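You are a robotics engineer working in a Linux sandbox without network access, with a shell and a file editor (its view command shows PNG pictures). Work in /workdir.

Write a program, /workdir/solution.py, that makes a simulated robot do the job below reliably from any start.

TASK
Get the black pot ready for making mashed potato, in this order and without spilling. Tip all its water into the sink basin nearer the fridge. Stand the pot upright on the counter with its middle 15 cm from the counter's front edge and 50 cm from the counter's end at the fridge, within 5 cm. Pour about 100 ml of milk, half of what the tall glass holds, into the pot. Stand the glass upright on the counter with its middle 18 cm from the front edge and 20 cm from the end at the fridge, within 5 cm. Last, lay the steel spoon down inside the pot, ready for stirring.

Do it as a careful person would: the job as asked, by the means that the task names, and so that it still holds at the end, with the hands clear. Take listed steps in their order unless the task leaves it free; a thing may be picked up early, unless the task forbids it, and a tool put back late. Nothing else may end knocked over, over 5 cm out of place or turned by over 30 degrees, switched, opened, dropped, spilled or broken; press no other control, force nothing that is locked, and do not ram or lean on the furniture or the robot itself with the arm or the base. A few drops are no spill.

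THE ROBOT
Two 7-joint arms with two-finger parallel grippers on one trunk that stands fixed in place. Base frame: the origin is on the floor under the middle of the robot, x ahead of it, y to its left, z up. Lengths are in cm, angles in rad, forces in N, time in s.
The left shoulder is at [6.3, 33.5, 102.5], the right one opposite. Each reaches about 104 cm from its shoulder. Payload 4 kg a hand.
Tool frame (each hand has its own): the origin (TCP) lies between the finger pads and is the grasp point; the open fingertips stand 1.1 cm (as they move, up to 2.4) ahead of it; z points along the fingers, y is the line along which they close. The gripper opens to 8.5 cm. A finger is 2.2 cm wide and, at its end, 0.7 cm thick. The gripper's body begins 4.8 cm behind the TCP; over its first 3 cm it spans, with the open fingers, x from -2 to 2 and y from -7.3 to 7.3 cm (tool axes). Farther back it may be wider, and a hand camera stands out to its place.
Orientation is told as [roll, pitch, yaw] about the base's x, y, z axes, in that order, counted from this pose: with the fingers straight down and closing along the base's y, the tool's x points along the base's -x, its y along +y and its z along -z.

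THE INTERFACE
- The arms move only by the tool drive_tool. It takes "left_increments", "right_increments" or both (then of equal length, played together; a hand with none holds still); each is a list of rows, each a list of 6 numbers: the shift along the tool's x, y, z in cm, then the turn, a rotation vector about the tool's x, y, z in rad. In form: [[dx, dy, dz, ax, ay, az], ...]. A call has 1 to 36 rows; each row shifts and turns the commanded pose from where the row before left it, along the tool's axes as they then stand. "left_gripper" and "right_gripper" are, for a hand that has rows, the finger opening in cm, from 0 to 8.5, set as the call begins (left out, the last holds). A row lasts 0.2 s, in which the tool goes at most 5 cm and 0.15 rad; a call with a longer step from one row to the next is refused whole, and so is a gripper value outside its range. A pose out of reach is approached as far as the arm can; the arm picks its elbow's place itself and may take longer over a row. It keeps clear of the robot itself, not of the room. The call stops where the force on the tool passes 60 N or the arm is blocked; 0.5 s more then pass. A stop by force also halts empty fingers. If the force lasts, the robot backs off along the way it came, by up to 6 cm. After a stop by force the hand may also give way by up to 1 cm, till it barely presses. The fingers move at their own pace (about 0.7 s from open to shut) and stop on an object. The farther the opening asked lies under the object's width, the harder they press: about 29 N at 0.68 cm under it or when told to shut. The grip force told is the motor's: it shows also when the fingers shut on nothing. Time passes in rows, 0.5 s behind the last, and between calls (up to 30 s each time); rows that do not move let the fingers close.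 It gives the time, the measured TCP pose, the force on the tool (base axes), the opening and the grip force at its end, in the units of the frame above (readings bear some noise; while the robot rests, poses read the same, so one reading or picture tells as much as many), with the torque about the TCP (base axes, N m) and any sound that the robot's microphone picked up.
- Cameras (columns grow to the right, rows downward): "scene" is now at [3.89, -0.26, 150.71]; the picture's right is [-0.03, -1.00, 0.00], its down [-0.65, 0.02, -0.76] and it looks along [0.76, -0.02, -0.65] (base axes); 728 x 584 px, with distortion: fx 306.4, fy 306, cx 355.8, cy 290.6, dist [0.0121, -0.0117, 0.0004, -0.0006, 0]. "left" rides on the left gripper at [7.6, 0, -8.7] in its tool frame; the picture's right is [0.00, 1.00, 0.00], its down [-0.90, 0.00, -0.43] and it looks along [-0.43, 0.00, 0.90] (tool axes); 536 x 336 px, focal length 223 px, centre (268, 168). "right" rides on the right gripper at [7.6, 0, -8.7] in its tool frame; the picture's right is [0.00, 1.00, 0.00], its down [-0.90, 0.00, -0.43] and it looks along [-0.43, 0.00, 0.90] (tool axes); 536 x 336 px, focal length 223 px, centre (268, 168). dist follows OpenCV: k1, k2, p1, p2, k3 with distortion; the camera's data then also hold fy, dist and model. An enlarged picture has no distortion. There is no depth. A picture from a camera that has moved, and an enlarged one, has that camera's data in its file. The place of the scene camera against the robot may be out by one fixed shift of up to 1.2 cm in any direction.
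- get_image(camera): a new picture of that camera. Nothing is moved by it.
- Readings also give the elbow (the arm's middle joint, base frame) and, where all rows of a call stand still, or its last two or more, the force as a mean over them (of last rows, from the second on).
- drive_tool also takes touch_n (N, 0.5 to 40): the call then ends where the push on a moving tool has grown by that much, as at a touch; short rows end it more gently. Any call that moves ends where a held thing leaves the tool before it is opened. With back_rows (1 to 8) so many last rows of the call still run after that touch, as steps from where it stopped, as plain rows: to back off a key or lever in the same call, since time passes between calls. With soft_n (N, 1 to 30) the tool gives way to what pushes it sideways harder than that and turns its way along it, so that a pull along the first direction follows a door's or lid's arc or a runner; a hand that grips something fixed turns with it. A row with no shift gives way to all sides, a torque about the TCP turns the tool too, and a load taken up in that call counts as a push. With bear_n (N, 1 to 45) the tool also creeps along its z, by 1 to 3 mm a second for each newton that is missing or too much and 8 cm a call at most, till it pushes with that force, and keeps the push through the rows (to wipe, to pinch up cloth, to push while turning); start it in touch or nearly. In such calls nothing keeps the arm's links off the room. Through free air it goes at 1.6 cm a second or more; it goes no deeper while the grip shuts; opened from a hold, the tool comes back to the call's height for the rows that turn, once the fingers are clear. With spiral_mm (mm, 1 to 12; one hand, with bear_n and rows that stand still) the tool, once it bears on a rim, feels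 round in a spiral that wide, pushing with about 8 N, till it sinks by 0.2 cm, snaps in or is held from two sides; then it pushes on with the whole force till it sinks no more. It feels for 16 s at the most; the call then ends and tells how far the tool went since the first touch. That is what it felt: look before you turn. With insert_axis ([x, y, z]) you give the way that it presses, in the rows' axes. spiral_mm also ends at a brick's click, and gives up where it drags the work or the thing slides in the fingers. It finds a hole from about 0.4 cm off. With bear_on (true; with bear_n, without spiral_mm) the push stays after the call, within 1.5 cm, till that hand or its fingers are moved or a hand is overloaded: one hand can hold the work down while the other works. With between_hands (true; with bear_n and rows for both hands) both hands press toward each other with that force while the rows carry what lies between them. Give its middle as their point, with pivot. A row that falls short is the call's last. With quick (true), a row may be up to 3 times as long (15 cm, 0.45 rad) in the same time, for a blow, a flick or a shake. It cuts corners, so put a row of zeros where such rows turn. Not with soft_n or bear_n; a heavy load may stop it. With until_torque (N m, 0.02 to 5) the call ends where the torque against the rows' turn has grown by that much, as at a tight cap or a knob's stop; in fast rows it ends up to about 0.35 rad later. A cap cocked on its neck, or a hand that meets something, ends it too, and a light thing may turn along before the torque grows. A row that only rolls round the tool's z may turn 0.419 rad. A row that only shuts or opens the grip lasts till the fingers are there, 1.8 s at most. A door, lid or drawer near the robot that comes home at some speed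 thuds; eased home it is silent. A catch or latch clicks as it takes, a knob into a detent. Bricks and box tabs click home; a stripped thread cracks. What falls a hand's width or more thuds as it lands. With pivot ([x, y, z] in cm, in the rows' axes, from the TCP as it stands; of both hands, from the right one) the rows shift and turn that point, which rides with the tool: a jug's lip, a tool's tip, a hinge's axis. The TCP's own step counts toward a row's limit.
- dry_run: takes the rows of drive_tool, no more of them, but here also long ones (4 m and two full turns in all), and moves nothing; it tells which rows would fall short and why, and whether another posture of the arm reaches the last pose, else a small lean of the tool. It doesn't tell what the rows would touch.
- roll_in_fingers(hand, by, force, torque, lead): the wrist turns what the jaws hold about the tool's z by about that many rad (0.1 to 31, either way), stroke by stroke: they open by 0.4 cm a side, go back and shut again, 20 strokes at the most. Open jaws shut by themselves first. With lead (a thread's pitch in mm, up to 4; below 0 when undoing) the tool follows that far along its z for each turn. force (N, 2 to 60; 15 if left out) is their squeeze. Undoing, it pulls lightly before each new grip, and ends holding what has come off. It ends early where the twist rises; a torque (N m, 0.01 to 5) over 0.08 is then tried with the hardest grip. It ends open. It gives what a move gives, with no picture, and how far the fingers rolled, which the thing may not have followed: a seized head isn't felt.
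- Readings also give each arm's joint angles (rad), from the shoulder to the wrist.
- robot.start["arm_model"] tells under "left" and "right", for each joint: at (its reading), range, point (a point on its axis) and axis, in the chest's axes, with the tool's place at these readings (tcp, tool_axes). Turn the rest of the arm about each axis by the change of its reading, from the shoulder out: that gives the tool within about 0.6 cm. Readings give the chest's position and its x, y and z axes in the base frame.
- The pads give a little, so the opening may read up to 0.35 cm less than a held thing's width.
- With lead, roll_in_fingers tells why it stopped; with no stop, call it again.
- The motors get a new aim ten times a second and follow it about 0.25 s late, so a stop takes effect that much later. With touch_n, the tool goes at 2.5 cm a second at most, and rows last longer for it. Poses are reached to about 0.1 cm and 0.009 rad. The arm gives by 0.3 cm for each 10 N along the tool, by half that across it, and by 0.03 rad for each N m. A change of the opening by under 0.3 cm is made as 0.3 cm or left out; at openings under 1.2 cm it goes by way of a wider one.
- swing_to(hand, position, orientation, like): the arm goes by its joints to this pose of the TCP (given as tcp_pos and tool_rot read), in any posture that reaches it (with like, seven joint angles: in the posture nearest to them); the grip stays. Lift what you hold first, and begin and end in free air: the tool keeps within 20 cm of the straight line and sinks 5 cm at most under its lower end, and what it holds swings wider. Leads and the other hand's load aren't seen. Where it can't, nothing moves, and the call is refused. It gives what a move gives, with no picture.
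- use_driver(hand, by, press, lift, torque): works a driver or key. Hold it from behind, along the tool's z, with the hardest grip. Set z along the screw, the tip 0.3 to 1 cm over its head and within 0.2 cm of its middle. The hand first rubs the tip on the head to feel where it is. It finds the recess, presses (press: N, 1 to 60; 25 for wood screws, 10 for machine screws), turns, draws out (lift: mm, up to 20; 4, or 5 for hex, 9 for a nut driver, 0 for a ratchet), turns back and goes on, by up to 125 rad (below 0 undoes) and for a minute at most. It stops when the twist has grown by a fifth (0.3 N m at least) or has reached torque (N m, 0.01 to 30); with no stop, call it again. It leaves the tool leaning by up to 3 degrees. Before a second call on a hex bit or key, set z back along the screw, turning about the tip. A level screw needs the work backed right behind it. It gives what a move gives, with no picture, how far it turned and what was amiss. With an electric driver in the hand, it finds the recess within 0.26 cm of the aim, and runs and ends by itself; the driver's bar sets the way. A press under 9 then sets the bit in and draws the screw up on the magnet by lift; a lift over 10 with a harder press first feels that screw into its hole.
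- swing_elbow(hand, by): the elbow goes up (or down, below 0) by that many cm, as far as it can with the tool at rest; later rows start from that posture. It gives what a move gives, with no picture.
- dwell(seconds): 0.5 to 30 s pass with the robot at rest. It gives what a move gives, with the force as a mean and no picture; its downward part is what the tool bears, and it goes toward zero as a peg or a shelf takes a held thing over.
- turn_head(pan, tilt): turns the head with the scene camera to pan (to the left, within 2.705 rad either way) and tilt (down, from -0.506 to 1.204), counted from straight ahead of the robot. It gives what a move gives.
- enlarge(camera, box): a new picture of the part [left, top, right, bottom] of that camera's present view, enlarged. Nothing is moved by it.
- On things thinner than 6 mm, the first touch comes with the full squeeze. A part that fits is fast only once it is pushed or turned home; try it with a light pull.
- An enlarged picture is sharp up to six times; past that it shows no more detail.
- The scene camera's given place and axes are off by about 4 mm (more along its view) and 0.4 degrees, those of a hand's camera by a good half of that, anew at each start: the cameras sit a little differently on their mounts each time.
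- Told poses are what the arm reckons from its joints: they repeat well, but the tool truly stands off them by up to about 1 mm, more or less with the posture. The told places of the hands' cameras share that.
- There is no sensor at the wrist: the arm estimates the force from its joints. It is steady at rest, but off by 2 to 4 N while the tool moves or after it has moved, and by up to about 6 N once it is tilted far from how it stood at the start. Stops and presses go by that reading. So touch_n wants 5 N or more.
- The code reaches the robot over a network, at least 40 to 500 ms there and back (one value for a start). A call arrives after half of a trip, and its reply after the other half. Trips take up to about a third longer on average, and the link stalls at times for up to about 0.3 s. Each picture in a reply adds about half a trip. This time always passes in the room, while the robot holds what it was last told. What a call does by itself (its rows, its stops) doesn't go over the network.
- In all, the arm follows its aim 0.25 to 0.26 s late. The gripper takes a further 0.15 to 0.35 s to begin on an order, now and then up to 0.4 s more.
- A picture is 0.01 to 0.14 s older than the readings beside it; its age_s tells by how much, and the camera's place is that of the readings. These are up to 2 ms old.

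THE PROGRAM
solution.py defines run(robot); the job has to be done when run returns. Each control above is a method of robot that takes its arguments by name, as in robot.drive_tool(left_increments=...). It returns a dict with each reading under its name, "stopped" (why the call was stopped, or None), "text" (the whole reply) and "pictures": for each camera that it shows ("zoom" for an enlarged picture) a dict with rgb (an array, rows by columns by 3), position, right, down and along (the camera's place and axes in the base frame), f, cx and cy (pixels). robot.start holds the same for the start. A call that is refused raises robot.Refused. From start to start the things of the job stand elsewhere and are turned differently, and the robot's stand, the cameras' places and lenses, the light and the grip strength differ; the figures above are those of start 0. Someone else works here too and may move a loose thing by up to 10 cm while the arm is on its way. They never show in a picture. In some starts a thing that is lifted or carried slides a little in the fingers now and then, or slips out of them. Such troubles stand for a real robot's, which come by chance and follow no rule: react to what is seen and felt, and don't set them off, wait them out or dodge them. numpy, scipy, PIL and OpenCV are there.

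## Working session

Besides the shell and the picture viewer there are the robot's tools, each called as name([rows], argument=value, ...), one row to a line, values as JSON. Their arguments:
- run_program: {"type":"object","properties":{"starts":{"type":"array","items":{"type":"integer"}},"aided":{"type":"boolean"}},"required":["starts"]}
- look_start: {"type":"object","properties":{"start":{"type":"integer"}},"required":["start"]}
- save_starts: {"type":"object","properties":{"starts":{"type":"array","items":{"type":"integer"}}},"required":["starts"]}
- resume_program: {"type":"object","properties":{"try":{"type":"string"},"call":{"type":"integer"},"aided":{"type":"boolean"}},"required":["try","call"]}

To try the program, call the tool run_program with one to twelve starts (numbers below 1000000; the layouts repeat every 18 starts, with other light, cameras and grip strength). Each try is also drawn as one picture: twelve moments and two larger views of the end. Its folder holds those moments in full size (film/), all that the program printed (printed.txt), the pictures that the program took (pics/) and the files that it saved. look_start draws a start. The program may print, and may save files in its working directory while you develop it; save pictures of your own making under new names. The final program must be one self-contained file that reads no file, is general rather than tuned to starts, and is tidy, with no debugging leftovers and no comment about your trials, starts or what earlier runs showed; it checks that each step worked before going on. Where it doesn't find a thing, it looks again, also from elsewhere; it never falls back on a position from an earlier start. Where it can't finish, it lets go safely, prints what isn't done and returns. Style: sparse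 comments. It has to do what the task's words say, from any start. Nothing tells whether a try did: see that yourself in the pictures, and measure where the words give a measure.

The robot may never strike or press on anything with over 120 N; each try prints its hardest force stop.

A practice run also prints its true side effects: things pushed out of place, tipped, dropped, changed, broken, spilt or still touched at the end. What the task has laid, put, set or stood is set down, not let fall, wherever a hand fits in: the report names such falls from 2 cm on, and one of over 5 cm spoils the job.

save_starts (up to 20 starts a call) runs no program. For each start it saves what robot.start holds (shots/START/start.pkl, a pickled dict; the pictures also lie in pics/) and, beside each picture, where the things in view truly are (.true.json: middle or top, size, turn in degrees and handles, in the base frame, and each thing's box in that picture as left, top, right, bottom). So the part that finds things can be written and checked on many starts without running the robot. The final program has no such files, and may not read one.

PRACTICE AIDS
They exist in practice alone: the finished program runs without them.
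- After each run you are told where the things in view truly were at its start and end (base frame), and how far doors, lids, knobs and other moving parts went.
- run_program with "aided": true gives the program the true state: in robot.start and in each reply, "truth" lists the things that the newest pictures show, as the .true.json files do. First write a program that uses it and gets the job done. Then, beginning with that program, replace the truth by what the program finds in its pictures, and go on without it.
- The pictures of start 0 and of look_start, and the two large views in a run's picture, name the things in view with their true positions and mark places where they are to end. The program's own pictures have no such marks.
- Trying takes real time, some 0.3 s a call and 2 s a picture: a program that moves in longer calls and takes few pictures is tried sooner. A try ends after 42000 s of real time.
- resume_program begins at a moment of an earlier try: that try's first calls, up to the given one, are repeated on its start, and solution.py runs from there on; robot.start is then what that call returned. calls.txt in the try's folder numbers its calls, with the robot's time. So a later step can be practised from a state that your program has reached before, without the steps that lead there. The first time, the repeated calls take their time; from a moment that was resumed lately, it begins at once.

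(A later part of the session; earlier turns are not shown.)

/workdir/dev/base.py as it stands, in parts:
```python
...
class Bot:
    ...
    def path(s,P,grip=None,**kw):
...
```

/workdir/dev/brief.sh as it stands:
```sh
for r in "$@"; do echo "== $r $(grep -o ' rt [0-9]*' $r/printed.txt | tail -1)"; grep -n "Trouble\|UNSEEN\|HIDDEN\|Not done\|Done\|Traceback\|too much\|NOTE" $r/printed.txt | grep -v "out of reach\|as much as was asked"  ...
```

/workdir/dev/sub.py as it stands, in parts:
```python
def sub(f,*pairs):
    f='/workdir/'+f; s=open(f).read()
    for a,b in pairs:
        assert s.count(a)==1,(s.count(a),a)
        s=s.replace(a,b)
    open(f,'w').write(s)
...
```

```bash
cd /workdir && cat src/c_body.py src/c_eyes.py
```

```text
class Body:
    """Moves the arms along lists of tool poses and keeps track of what was commanded."""

    def __init__(self, robot):
        self.robot = robot
        self.reading = robot.start
        self.arms = {hand: Arm(robot.start, hand) for hand in HANDS}
        self.pose = {hand: self.measured(hand) for hand in HANDS}

    def measured(self, hand):
        rotation = Rotation.from_euler("xyz", self.reading[hand + "_tool_rot"]).as_matrix()
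        return make_pose(self.reading[hand + "_tcp_pos"], rotation @ np.diag([-1, 1, -1]))

    def joints(self, hand):
        return np.array(self.reading[hand + "_joint angles"])

    def wrist_up(self, hand):
        return self.joints(hand)[5] < 0

    def width(self, hand):
        return self.reading[hand + "_gripper_width"]

    def spheres(self, hand, joints=None, opening=None):
        joints = self.joints(hand) if joints is None else joints
        tool = self.arms[hand].forward(joints)[0]
        return np.vstack([hand_spheres(tool, opening or self.width(hand)), self.arms[hand].spheres(joints)])

    def follow(self, paths, grips=None, touch=None):
        """Plays the paths together. Returns True if a touch ended them."""
        count = max(map(len, paths.values()))
        paths = {hand: path + path[-1:] * (count - len(path)) for hand, path in paths.items()}
        options = {hand + "_gripper": opening for hand, opening in (grips or {}).items()}
        if touch:
            options["touch_n"] = touch
        for first in range(0, count, 36):
            parts = {hand: [self.pose[hand]] + path[first:first + 36] for hand, path in paths.items()}
            rows = {hand + "_increments": [twist(a, b).tolist() for a, b in zip(part, part[1:])]
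                    for hand, part in parts.items()}
            self.reading = self.robot.drive_tool(**rows, **options)
            stopped = self.reading["stopped"]
            touched = bool(touch and stopped and "as much as was asked" in stopped)
            if stopped and not touched:
                self.pose.update({hand: self.measured(hand) for hand in parts})
                raise Trouble(stopped)
            self.arrive({hand: self.nearest(hand, part) if touched else part[-1] for hand, part in parts.items()})
            if touched:
                return True
        return False

    def nearest(self, hand, path):
        measured = self.measured(hand)
        return min(chain(path, 0.05, 0.01), key=lambda pose: np.dot(gap(pose, measured), (1, 5)))

    def arrive(self, poses):
        """Notes the commanded poses, and makes sure that the hands are there."""
        astray = {hand: self.measured(hand) for hand, pose in poses.items()
                  if np.greater(gap(pose, self.measured(hand)), (1.3, 0.08)).any()}
        self.pose.update({**poses, **astray})
        if astray:
            raise Trouble("a hand fell short of its pose")

    def move(self, goals, pace=3.0, spin=0.12, grips=None, touch=None):
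        """Straight, eased moves that end together."""
        paths = {hand: line(self.pose[hand], goal, pace, spin, ease=not touch) for hand, goal in goals.items()}
        return self.follow(paths, grips, touch)

    def grip(self, grips):
        self.follow({hand: [self.pose[hand]] * 5 for hand in grips}, grips)

    def raise_elbow(self, hand):
        self.reading = self.robot.swing_elbow(hand=hand, by=15)

    def swing(self, hand, joints):
        pose = self.arms[hand].forward(joints)[0]
        angles = Rotation.from_matrix(pose[:3, :3] @ np.diag([-1, 1, -1])).as_euler("xyz")
        self.reading = self.robot.swing_to(hand=hand, position=pose[:3, 3].tolist(),
                                           orientation=angles.tolist(), like=joints.tolist())
        self.arrive({hand: pose})


# How each thing is looked at: its curves, the heights of its middle and its grip, its size, the agreement
# from which it counts as seen, and the doubts about its shift, turn and milk as it stands and as it is held.
Sight = namedtuple("Sight", "curves middle grip size least standing held")
SIGHTS = {
    "pot": Sight(pot_curves, 7, HANDLE_HEIGHT, 19, 0.25, (1, 1, 0, 0, 0, 0.08), (0.7, 0.2, 0.5, 0.03, 0.15, 0.03)),
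    "glass": Sight(glass_curves, 7.5, GLASS_WAIST, 10, 0.55, (1, 1, 0, 0, 0, 0, 0.7), (0.5, 0.1, 0.5, 0.02, 0.12, 0, 0.7)),
    "spoon": Sight(spoon_curves, 1, 0, 12, 0.42, (1, 0.5, 0, 0, 0, 0.08), None),
    "colander": Sight(colander_curves, 8, 0, 17, 0.3, (2, 2, 0, 0, 0, 0), None),
}


def match(name, views, guess, doubts):
    """Fits a thing near a guess. Returns the agreement, the pose and, for the glass, the milk's level."""
    sight = SIGHTS[name]

    def pose_of(values):
        return guess @ shift(z=sight.grip) @ from_twist(values[:6]) @ shift(z=-sight.grip)

    def from_level(level):
        agreement, values = fit(views, lambda values: sight.curves(pose_of(values), *level + values[6:]), doubts)
        return agreement, pose_of(values), level + values[6:].sum()

    return max(map(from_level, (3.5, 5.5, 7.5, 9.5) if name == "glass" else (0,)), key=itemgetter(0))


def standing(position, yaw=0.0):
    return shift(*position[:2], COUNTER_HEIGHT) @ turn(Z, yaw)


def guesses(name, views, counter, level):
    """Rough poses at which the thing may be, the likeliest first."""
    if name == "pot":
        wall = ring(POT_RADIUS - 1.5, 1.5, 48)
        found = search(views, darkness, grid(counter, [(-15, 55), (15, 95)], 0.5, 10), wall, 1.5)
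        rims = [fit_flat(views, lambda pose: pot_curves(pose)[:1], standing(point), (1, 1, 0))[1]
                for point, _ in found[:5]]
        poses = [rim @ turn(Z, handle_yaw(views, rim)) for rim in rims]
    elif name == "colander":
        found = search(views, yellowness, grid(counter, [(0, 66), (0, 100)], 0.5, 9), [(0, 0, COLANDER_RADIUS)], 4)
        poses = [fit_flat(views, colander_curves, standing(found[0][0]), (2, 2, 0), 1.5)[1]]
    elif name == "glass":
        found = search(views, milkiness, grid(counter, [(-5, 50), (-5, 56)], 0.25, level - 1), [(0, 0, 3)], 4)
        poses = [standing(point) for point, _ in found[:3]]
    else:
        area = [(-8, 50), (-8, 60)]
        along = np.arange(-9, 9.1, 0.5)
        found = search(views, darkness, grid(counter, area, 0.25, 1), np.c_[along, 0 * along, spoon_width(along)], 1.2,
                       range(0, 360, 5), (grid(np.eye(4), area, 0.25) > (-1, 0.5, -1)).all(axis=2))
        poses = [standing(point, yaw) for point, yaw in found[:12]]
    ranked = sorted((match(name, views, pose, SIGHTS[name].standing) for pose in poses), key=itemgetter(0), reverse=True)
    return [pose for _, pose, _ in ranked[:2]]


class Eyes:
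    """Takes pictures, and keeps the kitchen up to date with what they show."""

    def __init__(self, body):
        self.body = body
        self.kitchen = None
        self.level = GLASS_HEIGHT / 2
        self.correction = np.eye(4)
        self.pictures = dict(body.robot.start["pictures"])
        self.mounts = {hand: inverse(body.measured(hand)) @ camera_pose(self.pictures[hand]) for hand in HANDS}

    def screens(self, name):
        """Spheres for all that may hide the named thing."""
        things = self.kitchen.things if self.kitchen else {}
        others = [moved(things[other], spheres) for other, spheres in BULK.items() if other in things and other != name]
        return np.vstack([self.body.spheres(hand) for hand in HANDS] + others)

    def view(self, camera, picture, name):
        pose = camera_pose(picture)
        return View(picture, pose if camera in HANDS else pose @ self.correction, self.screens(name))

    def expected(self, camera, name):
        """The geometry of the camera's present view, without a new picture."""
        if camera in HANDS:
            return View(self.pictures[camera], self.body.measured(camera) @ self.mounts[camera], self.screens(name))
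        return self.view(camera, self.pictures[camera], name)

    def whole(self, camera, name=None):
        self.pictures[camera] = self.body.robot.get_image(camera=camera)["pictures"][camera]
        return self.view(camera, self.pictures[camera], name)

    def close_up(self, camera, point, radius, name=None):
        view = self.expected(camera, name)
        half = view.size / view.size[1] * radius * view.focal / max(view.local(point)[2], 1)
        if half[1] > 0.45 * view.size[1]:
            return self.whole(camera, name)
        middle = np.clip(view.project(point), half, view.size - half)
        box = np.r_[middle - half, middle + half].astype(int).tolist()
        return self.view(camera, self.body.robot.enlarge(camera=camera, box=box)["pictures"]["zoom"], name)

    def survey(self):
        """The kitchen with its counter and basin, or None."""
        right = self.whole("right")
        counter = standing(counter_corner(self.whole("scene")))
        close = self.close_up("scene", place(counter, (18, 25, 0)), 30)
        pairs = granite_pairs(close, right, counter)
        if len(pairs) < 6:
            return None
        correction = camera_correction(close, pairs)
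        self.correction, close.pose = self.correction @ correction, close.pose @ correction
        agreement, counter = fit_flat([right, close], counter_curves, counter, (2, 2, 0.05), 1.2)
        sink = self.close_up("scene", place(counter, (22, 80, 0)), 32)
        basin = standing(basin_corner(sink, counter), yaw_of(counter))
        likeness, basin = fit_flat([sink], basin_curves, basin, (2, 2, 0), 1.2)
        if min(agreement, likeness) < 0.35:
            return None
        self.kitchen = Kitchen(counter, basin)
        return self.kitchen

    def inspect(self, name, guess, held=False):
        """Looks closely for the thing at a guess, with each camera that has it in sight. Its pose, or None."""
        sight = SIGHTS[name]
        guess = guess if held else standing(guess[:3, 3], yaw_of(guess))
        outline = np.vstack([curve for curve, _ in sight.curves(guess)])
        views = [self.close_up(camera, place(guess, (0, 0, sight.middle)), sight.size, name)
                 for camera in (HANDS if held and name == "pot" else CAMERAS)
                 if self.expected(camera, name).sees(outline).mean() > 0.18]
        if not views:
            return None
        agreement, pose, level = match(name, views, guess, sight.held if held else sight.standing)
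        if agreement < sight.least:
            return None
        if name == "glass":
            self.level = level
        self.kitchen.things[name] = pose
        return pose

    def leads(self, name):
        if name in self.kitchen.things:
            yield self.kitchen.things[name]
        middle, radius = ((20, 22, 0), 30) if name in ("glass", "spoon") else ((25, 55, 5), 36)
        views = [self.whole(hand, name) for hand in HANDS]
        views.append(self.close_up("scene", place(self.kitchen.counter, middle), radius, name))
        yield from guesses(name, views, self.kitchen.counter, self.level)

    def find(self, name):
        """Looks where the thing was last seen and then all over the counter. Its pose, or None."""
        for guess in self.leads(name):
            pose = self.inspect(name, guess)
            if pose is not None:
                return pose
        return None
```

```bash
cd /workdir && cat src/d_plan.py
```

```text
REST = {"left": np.array([-0.06, -0.46, 0.52, 1.89, -0.71, 1.37, 1.31]),
        "right": np.array([-0.32, -0.52, 0.36, 1.61, -0.54, 1.52, 0.91])}
WRIST_UP = np.array([1.12, -0.18, 0.0, 2.16, -1.55, -1.08, 1.2])
TRUNK = np.array([[x, y, z, r] for x, y, r, top in ((6, 33, 5.5, 106), (6, -33, 5.5, 106), (-2, 0, 3.5, 150))
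                  for z in range(85, top, 4)])
OPENING = {"pot": 3.0, "glass": 8.5, "spoon": 2.6}
LOOKOUTS = [shift(44, -31, 124) @ aim(0, 50 * DEG), shift(38, -10, 126) @ aim(-10 * DEG, 45 * DEG)]
HEADINGS = range(-60, 44, 4)
LEAST_ROOM = 0.1
LIFTING_REACH = 90.0


def approach(name, grasp):
    """Tool poses from the one at the grasp out to free air."""
    if name == "pot":
        return [grasp, grasp @ shift(z=-3.5), shift(-2, 0, 3.5) @ grasp @ shift(z=-3.5)]
    if name == "glass":
        back = shift(*-7.2 * grasp[:2, 2]) @ grasp
        return [grasp, back, shift(z=5) @ back, shift(z=14) @ back]
    return [shift(-back, 0, rise) @ grasp for back, rise in ((0, 0), (0, 4), (0, 8), (2.5, 12.5), (5, 17))]


def best_of(options, room_of, enough):
    """The option with most room, up to enough, less its cost. Options are (cost, option); returns (room, option)."""
    best = -np.inf, -np.inf, None
    for cost, option in sorted(options, key=lambda pair: pair[0]):
        if enough - cost <= best[0]:
            break
        room = room_of(option)
        if room > LEAST_ROOM and min(room, enough) - cost > best[0]:
            best = min(room, enough) - cost, room, option
    return best[1:]


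def spoon_lie(grip):
    """The spoon's pose in the pot's frame, as flat and central as the hand allows without meeting the rim."""
    def off_rim(lie):
        tools = [shift(z=rise) @ lie @ grip for rise in (0, 2, 4)]
        return min(apart(hand_spheres(tool, OPENING["spoon"]), POT_OUTLINE) for tool in tools)

    options = []
    for along, across, share in product((-0.8, 0, 0.8), (-2.5, 0, 2.5), np.linspace(0, 1, 11)):
        tilt = from_twist(np.r_[0, 0, 0, share * np.cross(Z, grip[:3, 2])])
        rise = SPOON_REACH * abs(tilt[2, 0])
        options.append((0.5 * rise + 0.2 * (share + abs(along)) + 0.1 * abs(across),
                        shift(along, across, POT_FLOOR + rise) @ tilt))
    return best_of(options, off_rim, 1.3)[1]


class Planner:
    """Chooses grips, stands and routes that keep the arms clear of the kitchen and of each other."""

    def __init__(self, body):
        self.body = body
        self.kitchen = None

    def room(self, hand, joints, opening, alone, **changes):
        spheres = self.body.spheres(hand, joints, opening)
        others = np.vstack([TRUNK] + [self.body.spheres(other) for other in HANDS if alone and other != hand])
        return min(self.kitchen.clearance(spheres, **changes), apart(spheres, others) - 2)

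    def room_at(self, hand, poses, name, **changes):
        """Least clearance over tool poses at the named thing; minus infinity if one is out of reach."""
        arm, least = self.body.arms[hand], np.inf
        for pose in poses:
            joints = arm.posture(pose, wrist_up=name == "glass")
            if joints is None or arm.slack(joints) < 0.05:
                return -np.inf
            room = self.room(hand, joints, OPENING[name], False, **{name: None, **changes})
            least = min(least, room, 30 * arm.slack(joints), 6 * joints[3] - 1.5)
        return least

    def grasp_room(self, name, pose, grips, **changes):
        return min(self.room_at(hand, approach(name, pose @ grip), name, **changes) for hand, grip in grips.items())

    def pot_grips(self, pot, **changes):
        options = [(0.05 * abs(lean - 19), {hand: handle_grip(hand, lean * DEG) for hand in HANDS})
                   for lean in (16, 19, 22)]
        return best_of(options, lambda grips: self.grasp_room("pot", pot, grips, **changes), 2)

    def glass_room(self, glass, grips, **changes):
        """The room for a hand at the glass; passing close over the flat spoon is avoided but allowed."""
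        (hand,) = grips
        if np.linalg.norm(glass[:2, 3] - self.body.arms[hand].points[1, :2]) > LIFTING_REACH:
            return -np.inf
        room = self.grasp_room("glass", glass, grips, spoon=None, **changes)
        poses = chain(approach("glass", glass @ grips[hand])[1::-1], 2)
        spheres = np.vstack([hand_spheres(pose @ shift(z=-1), OPENING["glass"]) for pose in poses])
        return min(room, max(4 * self.kitchen.clearance(spheres, glass=None, pot=None), 0.6))

    def glass_grips(self, glass, hands=("left",), **changes):
        options = [(0.002 * abs(heading + 15) + 4 * hands.index(hand),
                    {hand: turn(Z, heading * DEG - yaw_of(glass)) @ glass_grip()})
                   for hand, heading in product(hands, HEADINGS)]
        return best_of(options, lambda grips: self.glass_room(glass, grips, **changes), 4)

    def spoon_grips(self, spoon, **changes):
        options = []
        for flip, roll, pitch, along in product((0, np.pi), range(-28, 29, 7), range(-20, 31, 10), (1, -1.5)):
            grip = turn(Z, flip) @ turn(X, roll * DEG) @ aim(0, (90 - pitch) * DEG) @ shift(z=-2.4)
            tips = hand_spheres(grip, OPENING["spoon"])
            grip = shift(along, 0, 0.1 - (tips[:, 2] - tips[:, 3]).min()) @ grip
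            backward = 1 - np.cos(yaw_of(spoon) + flip)
            options.append((0.04 * abs(roll) + 0.03 * abs(pitch) + 0.3 * (1 - along) + 0.8 * backward, {"right": grip}))
        return best_of(options, lambda grips: self.grasp_room("spoon", spoon, grips, **changes), 3)

    def pot_stand(self, grips):
        """The pose at the pot's goal that leaves most room for the hands, now and at the glass."""
        def room_of(pot):
            return min(self.kitchen.clearance(moved(pot, POT_OUTLINE), pot=None, colander=None),
                       self.grasp_room("pot", pot, grips),
                       max(self.glass_grips(self.kitchen.things["glass"], pot=pot)[0], 2 * LEAST_ROOM))

        options = []
        for side, yaw in product((0, 1.3, 2.6), range(-24, 25, 6)):
            stands = [self.kitchen.at(*POT_GOAL + (-forward, side), 0, yaw * DEG) for forward in (0, 0.8, 1.6)]
            clear = [pot for pot in stands if self.kitchen.clearance(moved(pot, POT_OUTLINE), pot=None, glass=None) > 1]
            options.append((0.2 * side + 0.002 * abs(yaw), (clear + stands[-1:])[0]))
        return best_of(options, room_of, 2.5)

    def glass_stand(self, grips, spots, next_room):
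        """The glass's pose at one of the spots (cost, place) that leaves most room, now and for the next step."""
        def headed(glass):
            options = [(0.002 * abs(heading + 15), glass @ turn(Z, heading * DEG)) for heading in HEADINGS]
            return best_of(options, lambda stand: self.glass_room(stand, grips), 4)

        def room_of(glass):
            room = min(self.kitchen.clearance(moved(glass, BULK["glass"]), glass=None), headed(glass)[0])
            return min(room, next_room(glass)) if room > LEAST_ROOM else room

        room, glass = best_of([(cost, self.kitchen.at(*spot)) for cost, spot in spots], room_of, 2)
        return room, None if glass is None else headed(glass)[1]

    def glass_goal(self, grips):
        spots = [(0, GLASS_GOAL)] + [(0.3 * radius, GLASS_GOAL + offset[:2])
                                     for radius, count in ((1.8, 4), (3.2, 8)) for offset in ring(radius, 0, count)]
        spoon = self.kitchen.things["spoon"]
        return self.glass_stand(grips, spots, lambda glass: max(self.spoon_grips(spoon, glass=glass)[0], 2 * LEAST_ROOM))

    def glass_aside(self, grips):
        """A pose nearby at which the left hand can take the glass and both can take the pot."""
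        def next_room(glass):
            return min(self.glass_grips(shift(1, -1) @ glass)[0], self.pot_grips(things["pot"], glass=glass)[0])

        things = self.kitchen.things
        here = self.kitchen.spot(things["glass"])
        spots = [(0.1 * np.linalg.norm(here - spot), spot) for spot in product(range(7, 32, 3), range(11, 28, 3))
                 if np.linalg.norm(GLASS_GOAL - spot) > 6.5]
        return self.glass_stand(grips, spots, next_room)

    def spoon_bed(self, grips):
        """The spoon's pose on the pot's floor, turned little from how it is held."""
        arm, here = self.body.arms["right"], self.body.pose["right"]

        def room_of(spoon):
            poses = [shift(z=rise) @ spoon @ grips["right"] for rise in (17, 8, 0)]
            passed = arm.postures(line(here, poses[0]) + poses, self.body.joints("right"))
            if passed is None:
                return -np.inf
            return min(self.room_at("right", poses, "spoon", pot=None), 20 * min(map(arm.slack, passed[2:])))

        lie = spoon_lie(grips["right"])
        beds = [self.kitchen.things["pot"] @ turn(Z, yaw * DEG) @ lie for yaw in range(0, 360, 15)]
        return best_of([(gap(bed @ grips["right"], here)[1], bed) for bed in beds], room_of, 3)

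    def route(self, hand, goal, end, opening, alone):
        """The simplest clear way to the goal that ends near the given posture, as tool poses."""
        arm, here, start = self.body.arms[hand], self.body.pose[hand], self.body.joints(hand)
        if end is None:
            raise Trouble(f"a pose is out of the {hand} arm's reach")
        options = [[]]
        for aside, rise in product((0, 10), (0, 6, 12)):
            vias = [arm.track(shift(0, aside, rise) @ pose, joints) for pose, joints in ((here, start), (goal, end))]
            options += [vias[:1], vias[1:], vias] if aside or rise else []
        best = LEAST_ROOM, None
        for vias in options:
            keys = [start] + [joints for joints in vias if joints is not None] + [end]
            poses = [arm.forward(joints)[0] for a, b in zip(keys, keys[1:])
                     for joints in np.linspace(a, b, int(np.linalg.norm(b - a) / 0.11) + 2)[1:]]
            path = chain([here] + poses[:-1] + [goal], 4.5, 0.145)
            postures = arm.postures(path, start)
            if postures is None or np.abs(postures[-1] - end).max() > 1.3:
                continue
            if min(pose[2, 3] for pose in path) < min(here[2, 3], goal[2, 3]) - 4:
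                continue
            if self.kitchen is None:
                return path
            rooms = [self.room(hand, joints, opening, alone) for joints in postures]
            if min(rooms) > min(4, rooms[0] - 0.3, max(rooms[-1] - 0.3, LEAST_ROOM)):
                return path
            best = max(best, (min(rooms), path), key=lambda option: option[0])
        if best[1] is None:
            raise Trouble(f"there is no clear way for the {hand} arm")
        return best[1]

    def travel(self, goals, opening=OPENING["glass"], ends=None):
        ends = ends or {hand: self.body.arms[hand].posture(goal, self.body.wrist_up(hand))
                        for hand, goal in goals.items()}
        paths = {hand: self.route(hand, goal, ends[hand], opening, len(goals) == 1) for hand, goal in goals.items()}
        self.body.follow(paths, dict.fromkeys(goals, opening))

    def rest(self):
        """Draws the arms back to where their cameras look over the counter."""
        ends = {hand: WRIST_UP if self.body.wrist_up(hand) else REST[hand] for hand in HANDS if not self.rests(hand)}
        if ends:
            self.travel({hand: self.body.arms[hand].forward(joints)[0] for hand, joints in ends.items()}, ends=ends)
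        for hand in ends:
            if not self.rests(hand):
                self.body.swing(hand, REST[hand])

    def rests(self, hand):
        near = gap(self.body.pose[hand], self.body.arms[hand].forward(REST[hand])[0])[0] < 1.5
        return near and np.abs(self.body.joints(hand) - REST[hand]).max() < 0.4
```

```bash
cd /workdir && cat src/e_job.py
```

```text
# The pot's way over the basin: tilt in degrees, and the pouring lip from the basin's near corner.
TIPPING = np.array([[0, -11, 4, 14.5], [12, -4, 12, 13], [35, 6, 16, 10.5], [55, 12, 17.5, 7.5],
                    [75, 14, 18, 5.5], [92, 14, 18, 5], [107, 14, 18, 5]])
HELD_WIDTH = {"pot": (1.1, 1.9), "glass": (5.2, 7.2), "spoon": (0.25, 1.6)}
MILK_MARGIN = 10.0
ATTEMPTS = 6


def eased(keys, count):
    """Rows of a table, interpolated along a path that starts and ends at rest."""
    shares = np.arange(1, count + 1) / count
    return PchipInterpolator(np.linspace(0, 1, len(keys)), keys)(shares ** 2 * (3 - 2 * shares))


def pouring(pot, tilt):
    """The glass's pose over the pot at a tilt; it sinks into the pot as it lies over."""
    height = np.interp(tilt / DEG, (0, 25, 50, 68), (20.5, 19.5, 16.5, 13.0))
    dip = np.interp(tilt / DEG, (20, 60), (0, 12 * DEG))
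    middle = shift(*pot[:3, 3]) @ turn(Z, -5 * DEG) @ shift(1, 1.5 * np.sin(tilt), height)
    return middle @ turn(X, tilt) @ turn(Z, -dip) @ shift(z=-GLASS_HEIGHT / 2)


def roomy(choice, what):
    if choice[1] is None:
        raise Trouble(f"there is no room {what}")
    return choice[1]


class Job:
    def __init__(self, robot):
        self.robot = robot
        self.body = Body(robot)
        self.eyes = Eyes(self.body)
        self.plan = Planner(self.body)
        self.kitchen = None
        self.busy_with = None
        self.grips = {}
        self.trail = []
        self.milk_to_keep = None

    def works(self, action, words):
        try:
            action()
        except (Trouble, self.robot.Refused) as trouble:
            print(f"Trouble while trying to {words}: {trouble}")
            return False
        return True

    def achieves(self, step, words):
        """Tries a step until it works, with the hands emptied and clear after each failure."""
        for _ in range(ATTEMPTS):
            if self.works(step, words):
                return True
            if not any(self.works(self.let_go, "set down what is held") for _ in range(3)):
                self.works(self.withdraw, "clear the hands")
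        return False

    # Looking

    def seek(self, name, look):
        """Looks for something, from other places too if it takes that."""
        found = look()
        for lookout in LOOKOUTS:
            if found is None:
                self.plan.travel({"right": lookout})
                found = look()
        self.plan.rest()
        if found is None:
            raise Trouble(f"the {name} was not found")
        return found

    def locate(self, name):
        return self.seek(name, lambda: self.eyes.find(name))

    def survey(self):
        self.body.reading = self.robot.turn_head(pan=0.0, tilt=0.75)
        self.plan.rest()
        self.kitchen = self.plan.kitchen = self.seek("counter with its sink", self.eyes.survey)
        for name in ("pot", "glass", "spoon"):
            self.locate(name)
        self.eyes.find("colander")

    def confirm(self, name):
        """Looks closely at the thing until it is sure to be at rest where it was seen before."""
        for _ in range(3):
            known = self.kitchen.things[name]
            seen = self.eyes.inspect(name, known)
            change = np.inf if seen is None else np.dot(gap(known, seen), (1, 8))
            if change < 0.6:
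                return seen
            if change > 1.6:
                break
        raise Trouble(f"the {name} is not where it was seen before")

    # Taking, carrying and setting down

    def take(self, name, grips):
        def stage(index):
            return {hand: approach(name, self.kitchen.things[name] @ grip)[index] for hand, grip in grips.items()}

        self.plan.travel(stage(-1), OPENING[name])
        self.confirm(name)
        self.busy_with, self.grips = name, grips
        if name != "pot":
            self.body.move(stage(2), 2.5)
        self.body.move(stage(1), 2)
        pose = self.confirm(name)
        if name == "spoon":
            grasp = stage(0)["right"]
            self.body.move({"right": shift(z=1) @ grasp}, 1.5)
            self.body.move({"right": shift(z=-0.8) @ grasp}, 0.15, touch=6)
            self.body.move({"right": shift(z=0.25) @ self.body.pose["right"]})
            self.grips = {"right": inverse(pose) @ self.body.pose["right"]}
        else:
            self.body.move(stage(1))
            self.body.move(stage(0), 0.5, touch=9)
        if any(gap(self.body.pose[hand], grasp)[0] > 0.8 for hand, grasp in stage(0).items()):
            raise Trouble(f"a hand met something on its way to the {name}")
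        if name == "glass":
            self.confirm(name)
        self.body.grip(dict.fromkeys(grips, 0.0))
        self.trail = [pose]
        self.check_hold()

    def holding(self):
        least, most = HELD_WIDTH[self.busy_with]
        return [hand for hand in self.grips if self.trail and least < self.body.width(hand) < most]

    def check_hold(self):
        if len(self.holding()) < len(self.grips):
            raise Trouble(f"the {self.busy_with} is not held")

    def held_pose(self):
        hand, grip = next(iter(self.grips.items()))
        return self.body.pose[hand] @ inverse(grip)

    def carry(self, poses, touch=None):
        poses = chain([self.held_pose()] + poses, 3, 0.1)
        self.trail += poses
        paths = {hand: chain([self.body.pose[hand]] + [pose @ grip for pose in poses], 4.9, 0.148)
                 for hand, grip in self.grips.items()}
        touched = self.body.follow(paths, touch=touch)
        self.kitchen.things[self.busy_with] = self.held_pose()
        self.check_hold()
        return touched

    def carry_to(self, pose, pace, touch=None):
        return self.carry(line(self.held_pose(), pose, pace, 0.06, ease=not touch), touch)

    def look_at_held(self):
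        """Sees how the thing now sits in the fingers."""
        pose = self.eyes.inspect(self.busy_with, self.held_pose(), held=True)
        if pose is None:
            raise Trouble(f"the {self.busy_with} was not seen in the fingers")
        self.grips = {hand: inverse(pose) @ self.body.pose[hand] for hand in self.grips}
        return pose

    def set_down(self, stand, touch=7):
        self.carry_to(shift(z=1.2) @ stand, 1.2)
        if not self.carry_to(shift(z=-1.2) @ stand, 0.15, touch):
            raise Trouble(f"the {self.busy_with} did not come to rest")
        self.kitchen.things[self.busy_with] = stand
        self.trail = []

    def withdraw(self):
        name, hands = self.busy_with, list(self.grips)
        self.trail = []
        if name:
            self.body.grip(dict.fromkeys(hands, OPENING[name]))
            self.busy_with, self.grips = None, {}
            self.body.follow({hand: chain(approach(name, self.body.pose[hand]), 1.5) for hand in hands})
        self.plan.rest()

    def let_go(self):
        """Takes what is still held back the way it came, sets it down and clears the hands."""
        if self.trail and self.holding():
            lost = [hand for hand in self.grips if hand not in self.holding()]
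            for hand in lost:
                del self.grips[hand]
                self.body.follow({hand: chain(approach(self.busy_with, self.body.pose[hand]), 1.5)})
            stand, trail, way = self.trail[0], self.trail, [self.held_pose()]
            while trail and gap(way[-1], stand)[0] > 2:
                distances = np.array([np.dot(gap(way[-1], pose), (1, 20)) for pose in trail])
                index = np.argmax(distances < distances.min() + 0.7)
                way, trail = way + [trail[index]], trail[:index]
            self.carry(way)
            self.set_down(stand)
        self.withdraw()

    def stands_at(self, name, goal):
        return np.linalg.norm(self.kitchen.spot(self.locate(name)) - goal) < 4.2

    # The pot

    def take_pot(self):
        self.eyes.find("glass")
        pot = self.locate("pot")
        if self.plan.pot_grips(pot)[0] < 0.7 < self.plan.pot_grips(pot, glass=None)[0]:
            self.move_glass_aside()
        self.take("pot", roomy(self.plan.pot_grips(pot), "for the hands at the pot"))
        self.carry_to(shift(z=3.5) @ self.held_pose(), 0.8)

    def tipped(self, key):
        tilt, x, y, z = key
        lip = self.kitchen.basin @ shift(x, y, z) @ turn(Z, -12 * DEG)
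        return lip @ turn(Y, -tilt * DEG) @ shift(POT_RADIUS, 0, -POT_HEIGHT)

    def empty_pot(self):
        self.take_pot()
        self.carry_to(self.tipped(TIPPING[0]), 2.5)
        self.look_at_held()
        self.carry([self.tipped(key) for key in eased(TIPPING[:4], 24)])
        self.body.raise_elbow("right")
        self.carry([self.tipped(key) for key in eased(TIPPING[3:], 36)])
        self.robot.dwell(seconds=4)
        upturned = self.look_at_held()[2, 2] < np.cos(97 * DEG)
        self.carry([self.tipped(key) for key in eased(TIPPING[::-1], 32)])
        self.body.raise_elbow("right")
        if not upturned:
            raise Trouble("the pot did not tip far enough to drain")

    def stand_pot(self):
        if self.trail:
            self.look_at_held()
            self.eyes.find("glass")
        elif self.stands_at("pot", POT_GOAL):
            return
        else:
            self.take_pot()
        stand = roomy(self.plan.pot_stand(self.grips), "for the pot at its place")
        self.carry_to(shift(-1, 0, 3) @ stand, 2.5)
        self.set_down(stand)
        self.withdraw()
        if not self.stands_at("pot", POT_GOAL):
            raise Trouble("the pot does not stand at its place")

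    # The glass

    def lift_glass(self, hands):
        glass = self.kitchen.things["glass"]
        ((hand, grip),) = roomy(self.plan.glass_grips(glass, hands), "for a hand at the glass").items()
        self.kitchen.things["glass"] = glass @ grip @ inverse(glass_grip())
        self.body.swing(hand, WRIST_UP)
        self.take("glass", {hand: glass_grip()})
        self.carry_to(shift(z=13) @ self.held_pose(), 1.5)

    def move_glass_aside(self):
        self.lift_glass(HANDS)
        self.put_glass(roomy(self.plan.glass_aside(self.grips), "to stand the glass aside"))
        self.locate("glass")

    def take_glass(self):
        self.eyes.find("spoon")
        if self.plan.glass_grips(self.locate("glass"))[1] is None:
            self.move_glass_aside()
        self.lift_glass(("left",))

    def put_glass(self, stand):
        self.carry_to(shift(z=13) @ stand, 2)
        self.carry_to(shift(z=3) @ stand, 1.5)
        self.look_at_held()
        self.set_down(stand, 6)
        self.withdraw()

    def milk_in_glass(self):
        self.look_at_held()
        return milk_volume(self.eyes.level)

    def pour_milk(self):
        self.stand_pot()
        self.take_glass()
        volume = self.milk_in_glass()
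        if self.milk_to_keep is None:
            self.milk_to_keep = volume - (MILK_ML + volume / 2) / 2
        # Milk stands above the lip before it runs, so the glass goes a little past the tilt that would just keep the rest.
        tilt = pouring_tilt(self.milk_to_keep) + 2 * DEG
        for _ in range(5):
            if volume < self.milk_to_keep + MILK_MARGIN:
                break
            self.carry_to(pouring(self.kitchen.things["pot"], 0), 1.8)
            pot = self.confirm("pot")
            self.carry([pouring(pot, angle) for angle in eased([0, tilt - 0.25], 18)])
            self.carry([pouring(pot, angle) for angle in eased([tilt - 0.25, tilt], 22)])
            self.robot.dwell(seconds=3)
            self.carry([pouring(pot, angle) for angle in eased([tilt, 0], 22)])
            volume = self.milk_in_glass()
            tilt += np.clip((volume - self.milk_to_keep - MILK_MARGIN) / 12, 0.2, 1.5) * DEG
        else:
            raise Trouble("too little milk has left the glass")
        if volume < self.milk_to_keep - 2 * MILK_MARGIN:
            print(f"About {self.milk_to_keep - volume:.0f} ml too much milk has left the glass.")

    def stand_glass(self):
        if not self.trail:
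            if self.stands_at("glass", GLASS_GOAL):
                return
            self.take_glass()
        self.put_glass(roomy(self.plan.glass_goal(self.grips), "for the glass at its place"))
        if not self.stands_at("glass", GLASS_GOAL):
            raise Trouble("the glass does not stand at its place")

    # The spoon

    def lay_spoon(self):
        self.stand_pot()
        spoon = self.locate("spoon")
        if self.plan.spoon_grips(spoon)[0] < 0.3 < self.plan.spoon_grips(spoon, glass=None)[0]:
            self.take_glass()
            self.stand_glass()
        self.take("spoon", roomy(self.plan.spoon_grips(spoon), "for the hand at the spoon"))
        self.carry(chain(approach("spoon", self.held_pose()), 1.2))
        bed = roomy(self.plan.spoon_bed(self.grips), "for the hand over the pot")
        self.carry_to(shift(z=17) @ bed, 3)
        self.confirm("pot")
        touched = self.carry_to(shift(z=1.2) @ bed, 0.5, touch=10) or self.carry_to(shift(z=-1) @ bed, 0.15, touch=6)
        if not touched or gap(self.held_pose(), bed)[0] > 2:
            raise Trouble("the spoon did not come to rest on the pot's floor")
        self.carry_to(shift(z=0.2) @ self.held_pose(), 1)
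        self.body.grip({"right": OPENING["spoon"]})
        self.busy_with, self.grips, self.trail = None, {}, []
        self.body.move({"right": shift(z=16) @ self.body.pose["right"]})

    def finish(self):
        self.plan.rest()
        self.stand_pot()
        self.stand_glass()


def run(robot):
    job = Job(robot)
    steps = [("look over the counter", job.survey),
             ("tip the water into the sink", job.empty_pot),
             ("stand the pot at its place", job.stand_pot),
             ("pour the milk into the pot", job.pour_milk),
             ("stand the glass at its place", job.stand_glass),
             ("lay the spoon in the pot", job.lay_spoon),
             ("clear the hands and check the result", job.finish)]
    for index, (words, step) in enumerate(steps):
        if not job.achieves(step, words):
            print("Not done: " + "; ".join(words for words, _ in steps[index:]))
            return
    print("Done.")
```

```bash
cd /workdir && cat dev/bench.py && cat src/y_dry.py src/z_log.py && cat dev/build.sh dev/sub.py && ls /tmp/*.py 2>/dev/null | head -50
```

```text
"""Close looks of logged tries, with the truth."""
from replay import *
import re,sys,os,time
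def samples(run,name):
    r=Replay(run); gs=r.l.groups()
    for g in gs[:2]:
        r.go(g[:5]); K=r.eyes.survey()
        if K: break
    pics=[]
    for l in open(f'/workdir/runs/{run}/printed.txt'):
        m=re.match(r'(\d+) (enlarge|get_image)',l)
        if m: pics.append(int(m[1]))
        m=re.match(r'(?:UN)?SEEN (\w+) (held)? (\d) a',l)
        if m and m[1]==name:
            ns=pics[-int(m[3]):]; yield r,ns,views_of(r,ns,name),r.l.true(name,ns[-1]),bool(m[2])
def views_of(r,ns,name):
    r.go(ns)
    for o in('pot','glass'): r.eyes.kitchen.things[o]=r.l.true(o,ns[-1])
    return [r.eyes.view(r.l.L[n][1]['camera'],next(iter(r.l.L[n][2]['pictures'].values())),name) for n in ns]
ALL=[r[14:] for r in sorted(glob.glob('/workdir/runs/01*'))]
def both(f,runs=ALL):
    import multiprocessing as mp
    cv2.setNumThreads(1)
    with mp.Pool(2) as p: return [x for part in p.map(f,runs,1) for x in part]
def wides(run):
    r=Replay(run); gs=r.l.groups()
    for g in gs[:2]:
        r.go(g[:5]); K=r.eyes.survey()
        if K: break
    L=r.l.L
    for n in range(g[0]+3,len(L)-2):
        if [(L[k][0],L[k][1].get('camera')) for k in (n,n+1,n+2)]==[('get_image','left'),('get_image','right'),('enlarge','scene')]:
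            v=views_of(r,[n+2],None)[0]
            for kind,mid in(('small',(20,22,0)),('big',(25,55,5))):
                if np.linalg.norm(v.project(place(K.counter,mid))/v.size-.5)<.02: yield r,kind,[n,n+1,n+2]


_milk_in_glass = Job.milk_in_glass
_pouring = pouring
_tilts = [0]


def pouring_tilt(volume):
    return 43 * DEG


def pouring(pot, tilt):
    _tilts.append(tilt)
    return _pouring(pot, tilt)


Job.milk_in_glass = lambda self: _milk_in_glass(self) - 100 * (max(_tilts) > 0.7)


class Logged:
    def __init__(self, robot):
        self._r = robot; self.start = robot.start; self.Refused = robot.Refused; self.log = [("start", {}, robot.start)]; self.seen = {}
        import time; self.time = time.time; self.t0 = self.time()

    def __getattr__(self, name):
        def call(**kw):
            d = getattr(self._r, name)(**kw); self.log.append((name, kw, d)); n = len(self.log) - 1
            if name in ("drive_tool", "swing_to", "swing_elbow"):
                hs = [h for h in HANDS if h + "_increments" in kw or kw.get("hand") == h]
                print(n, name, "t", d["t"], "rt", int(self.time() - self.t0), len(kw.get(hs[0] + "_increments", [])), "STOP " + d["stopped"] if d["stopped"] else "")
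                for h in hs:
                    print("     ", h[0], d[h + "_tcp_pos"], "F", d[h + "_ft_force"], "w", d[h + "_gripper_width"], d[h + "_grasp_force"], "q", np.round(d[h + "_joint angles"], 2).tolist())
            elif name in ("get_image", "enlarge"): print(n, name, *kw.values())
            for l in d["text"].split("\n"):
                if "cx and cy" not in l and not l.startswith(("t:", "left_", "right_", "chest", "head", "taken", "left joints", "right joints")): print("   NOTE", l)
            for t in d.get("truth") or []:
                if t["name"] in ("black pot", "tall glass", "spoon", "colander"):
                    v = (t["centre"], t["yaw"], t.get("tilt"))
                    if self.seen.get(t["name"]) != v: print("   TRUE", t["name"], *v)
                    self.seen[t["name"]] = v
            return d
        return call


_match, _roomy, _inspect = match, roomy, Eyes.inspect
_last = []


def match(name, views, guess, doubts):
    _last[:] = [_match(name, views, guess, doubts), len(views)]
    return _last[0]


def _logged_inspect(self, name, guess, held=False):
    _last.clear(); pose = _inspect(self, name, guess, held)
    if _last:
        (a, P, level), n = _last; mid = place(P, (0, 0, {"pot": 5.3, "glass": 7.5, "spoon": 0.9}.get(name, 0)))
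        print("SEEN" if pose is not None else "UNSEEN", name, "held" * held, n, "a %.2f" % a, mid, "yaw %.1f tilt %.1f" % (yaw_of(P) / DEG, np.arccos(min(P[2, 2], 1)) / DEG),
              "moved %.2f" % np.dot(gap(guess, P), (1, 8)), "level %.2f %.0f ml" % (level, milk_volume(level)) if name == "glass" else "")
    else:
        print("HIDDEN", name)
    return pose


Eyes.inspect = _logged_inspect


def roomy(choice, what):
    print("ROOM", what, "%.1f" % choice[0])
    return _roomy(choice, what)


_run = run


def run(robot):
    import pickle, traceback
    np.set_printoptions(precision=2, suppress=True)
    r = Logged(robot)
    try:
        _run(r)
    except Exception:
        print(traceback.format_exc())
    with open("log.pkl", "wb") as f: pickle.dump(r.log, f)
    print(" " * 2200 + "end")
cd /workdir/src; cat a_geom.py b_vision.py c_body.py c_eyes.py d_plan.py e_job.py $@ > ../solution.py; cd ..; python -c "import solution"; wc -l solution.py
def sub(f,*pairs):
    f='/workdir/'+f; s=open(f).read()
    for a,b in pairs:
        assert s.count(a)==1,(s.count(a),a)
        s=s.replace(a,b)
    open(f,'w').write(s)
def between(f,a,b,new):
    f='/workdir/'+f; s=open(f).read(); i=s.index(a); j=s.index(b,i) if b else len(s)
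    open(f,'w').write(s[:i]+new+s[j:])
/tmp/a.py
/tmp/t.py
```

```bash
cd /workdir && bash dev/brief.sh runs/011_* && ls runs/011_start28 runs/011_start28/film
```

```text
== runs/011_start28  rt 11906
241:UNSEEN pot  3 a 0.23 [55.01 -3.34 96.8 ] yaw 8.5 tilt 0.0 moved 0.32 
248:UNSEEN pot  3 a 0.07 [53.93  0.88 96.8 ] yaw -28.2 tilt 0.0 moved 0.37 
252:UNSEEN pot  3 a 0.06 [ 61.56 -38.08  96.8 ] yaw 43.7 tilt 0.0 moved 0.81 
258:UNSEEN pot  3 a 0.15 [55.11 -3.34 96.8 ] yaw 8.4 tilt 0.0 moved 0.35 
265:UNSEEN pot  3 a 0.07 [61.72 -1.17 96.8 ] yaw 11.4 tilt 0.0 moved 0.74 
269:UNSEEN pot  3 a 0.03 [ 30.1  -27.38  96.8 ] yaw -23.1 tilt 0.0 moved 0.06 
270:Trouble while trying to lay the spoon in the pot: there is no clear way for the right arm
276:UNSEEN pot  3 a 0.24 [55.   -3.32 96.8 ] yaw 8.6 tilt 0.0 moved 0.29 
283:UNSEEN pot  3 a 0.06 [53.97  0.5  96.8 ] yaw -27.2 tilt 0.0 moved 0.92 
287:UNSEEN pot  3 a 0.07 [65.2  -0.37 96.8 ] yaw -3.6 tilt 0.0 moved 1.22 
293:UNSEEN pot  3 a 0.16 [55.1  -3.33 96.8 ] yaw 8.4 tilt 0.0 moved 0.34 
300:UNSEEN pot  3 a 0.08 [60.33 -9.02 96.8 ] yaw 80.3 tilt 0.0 moved 0.24 
304:UNSEEN pot  3 a 0.07 [62.11 -0.91 96.8 ] yaw 17.4 tilt 0.0 moved 0.85 
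305:Trouble while trying to lay the spoon in the pot: there is no clear way for the right arm
311:UNSEEN pot  3 a 0.22 [55.   -3.33 96.8 ] yaw 8.5 tilt 0.0 moved 0.31 
318:UNSEEN pot  3 a 0.07 [62.   -2.21 96.8 ] yaw 11.9 tilt 0.0 moved 0.37 
== runs/011_start29  rt 5041
304:UNSEEN pot  3 a 0.27 [50.42 -1.58 96.8 ] yaw 9.1 tilt 0.0 moved 0.38 
311:UNSEEN pot  3 a 0.11 [50.46 -4.96 96.8 ] yaw -59.8 tilt 0.0 moved 1.54 
315:UNSEEN pot  3 a 0.06 [53.99 -5.46 96.8 ] yaw 77.7 tilt 0.0 moved 0.29 
328:Done.
== runs/011_start60  rt 4616
114:UNSEEN glass  1 a 0.44 [ 68.17 -36.74  99.  ] yaw 0.0 tilt 0.0 moved 0.31 level 7.66 184 ml
120:UNSEEN glass  1 a 0.45 [ 63.34 -33.85  99.  ] yaw 0.0 tilt 0.0 moved 0.17 level 4.91 87 ml
121:HIDDEN glass
381:Done.
== runs/011_start68  rt 4843
315:Done.
runs/011_start28:
calls.txt
film
film.png
log.pkl
pics
printed.txt
solution.py

runs/011_start28/film:
00_0s.png
01_20s.png
02_44s.png
03_72s.png
04_92s.png
05_125s.png
06_151s.png
07_197s.png
08_234s.png
09_294s.png
10_353s.png
11_435s.png
```

```bash
cd /workdir && python - <<'E'
import sys; sys.path.insert(0,'dev')
from sub import *
sub('src/e_job.py',('"spoon": (0.25, 1.6)','"spoon": (0.1, 1.6)'))
E
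bash dev/build.sh; cat dev/replay.py; cat /tmp/t.py
```

```text
1367 solution.py
"""Serves logged pictures to the real Eyes."""
from data import *
class Replay:
    def __init__(s,run):
        s.l=Log(run); s.start=s.l.L[0][2]; s.body=Body(s); s.eyes=Eyes(s.body); s.used=[]
    def go(s,g):
        s.g=g; s.body.reading=s.l.at(g[0]).reading; s.used=[]
    def pick(s,camera,box):
        def d(n):
            b=s.l.L[n][1].get('box') or [0,0,*s.start['pictures'][camera]['rgb'].shape[1::-1]]; return np.abs(np.subtract(b,box)).sum()
        ns=[n for n in s.g if s.l.L[n][1]['camera']==camera]
        if not ns: 
            p=dict(s.start['pictures'][camera]); p['position']=[1e4,0,0]; return {'pictures':{'zoom':p,camera:p}}
        n=min(ns,key=d); s.used.append(n); p=next(iter(s.l.L[n][2]['pictures'].values())); return {'pictures':{'zoom':p,camera:p}}
    def get_image(s,camera): return s.pick(camera,[0,0,*s.start['pictures'][camera]['rgb'].shape[1::-1]])
    def enlarge(s,camera,box): return s.pick(camera,box)
def shares(views,curves):
    out=[]
    for v in views:
        row=[]
        for c,ev in curves:
            _,st,seen=scan(v,c,ev); row.append('%.2f(%2d)'%(st[seen][:,np.abs(ACROSS)<.3].max(axis=1).mean() if seen.any() else 0,99*seen.mean()))
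        out.append(' '.join(row))
    return ' | '.join(out)
import sys; sys.path.insert(0,'dev')
from bench import *
S=G['SIGHTS']; s0=S['spoon']
V=[s0,s0._replace(grip=.9,standing=(1,.5,0,.25,0,.08)),s0._replace(grip=.9,standing=(1,.5,.2,.25,.02,.08))]
def f(run):
    rng=np.random.default_rng(1); out=[]
    for r,ns,vs,T,held in samples(run,'spoon'):
        if min(np.linalg.norm(v.project(place(T,(0,0,1)))/v.size-.5) for v in vs)>.1: continue
        guess=planar(T,rng.normal(0,(.4,.4,.03)))
        for kind,g in (('true',guess),('flip',guess@turn(Z,np.pi)),('false',guess@turn(Z,rng.uniform(-.5,.5))@shift(0,rng.choice((-1,1))*rng.uniform(3,8)))):
            row=[]
            for v in V:
                S['spoon']=v; a,P,_=match('spoon',vs,g,v.standing); e=err(P@shift(z=.9),T); row+=[a*(kind!='false' or np.hypot(*e[:2])>1),np.hypot(*e[:2]),abs(e[2])]
            out.append([kind]+row)
            if kind=='true' and row[0]<.55: print(run,ns,np.array(row),'roll %.0f'%(np.arcsin(P[2,1])/DEG),r.l.raw('spoon',ns[-1])['tilt'],'dz %.2f pitch %.1f'%(place(P,(0,0,.9))[2]-92.4,P[2,0]/DEG))
    return out
R=both(f)
for kind in sorted({r[0] for r in R}):
    S=np.array([r[1:] for r in R if r[0]==kind]).reshape(-1,len(V),3); print(kind,len(S))
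    for i in range(len(V)): print('  ',i,'a',np.percentile(S[:,i,0],(0,10,50,90,100)),'pos',np.percentile(S[:,i,1],(50,90,100)),'yaw',np.percentile(S[:,i,2],(50,90,100)))
```

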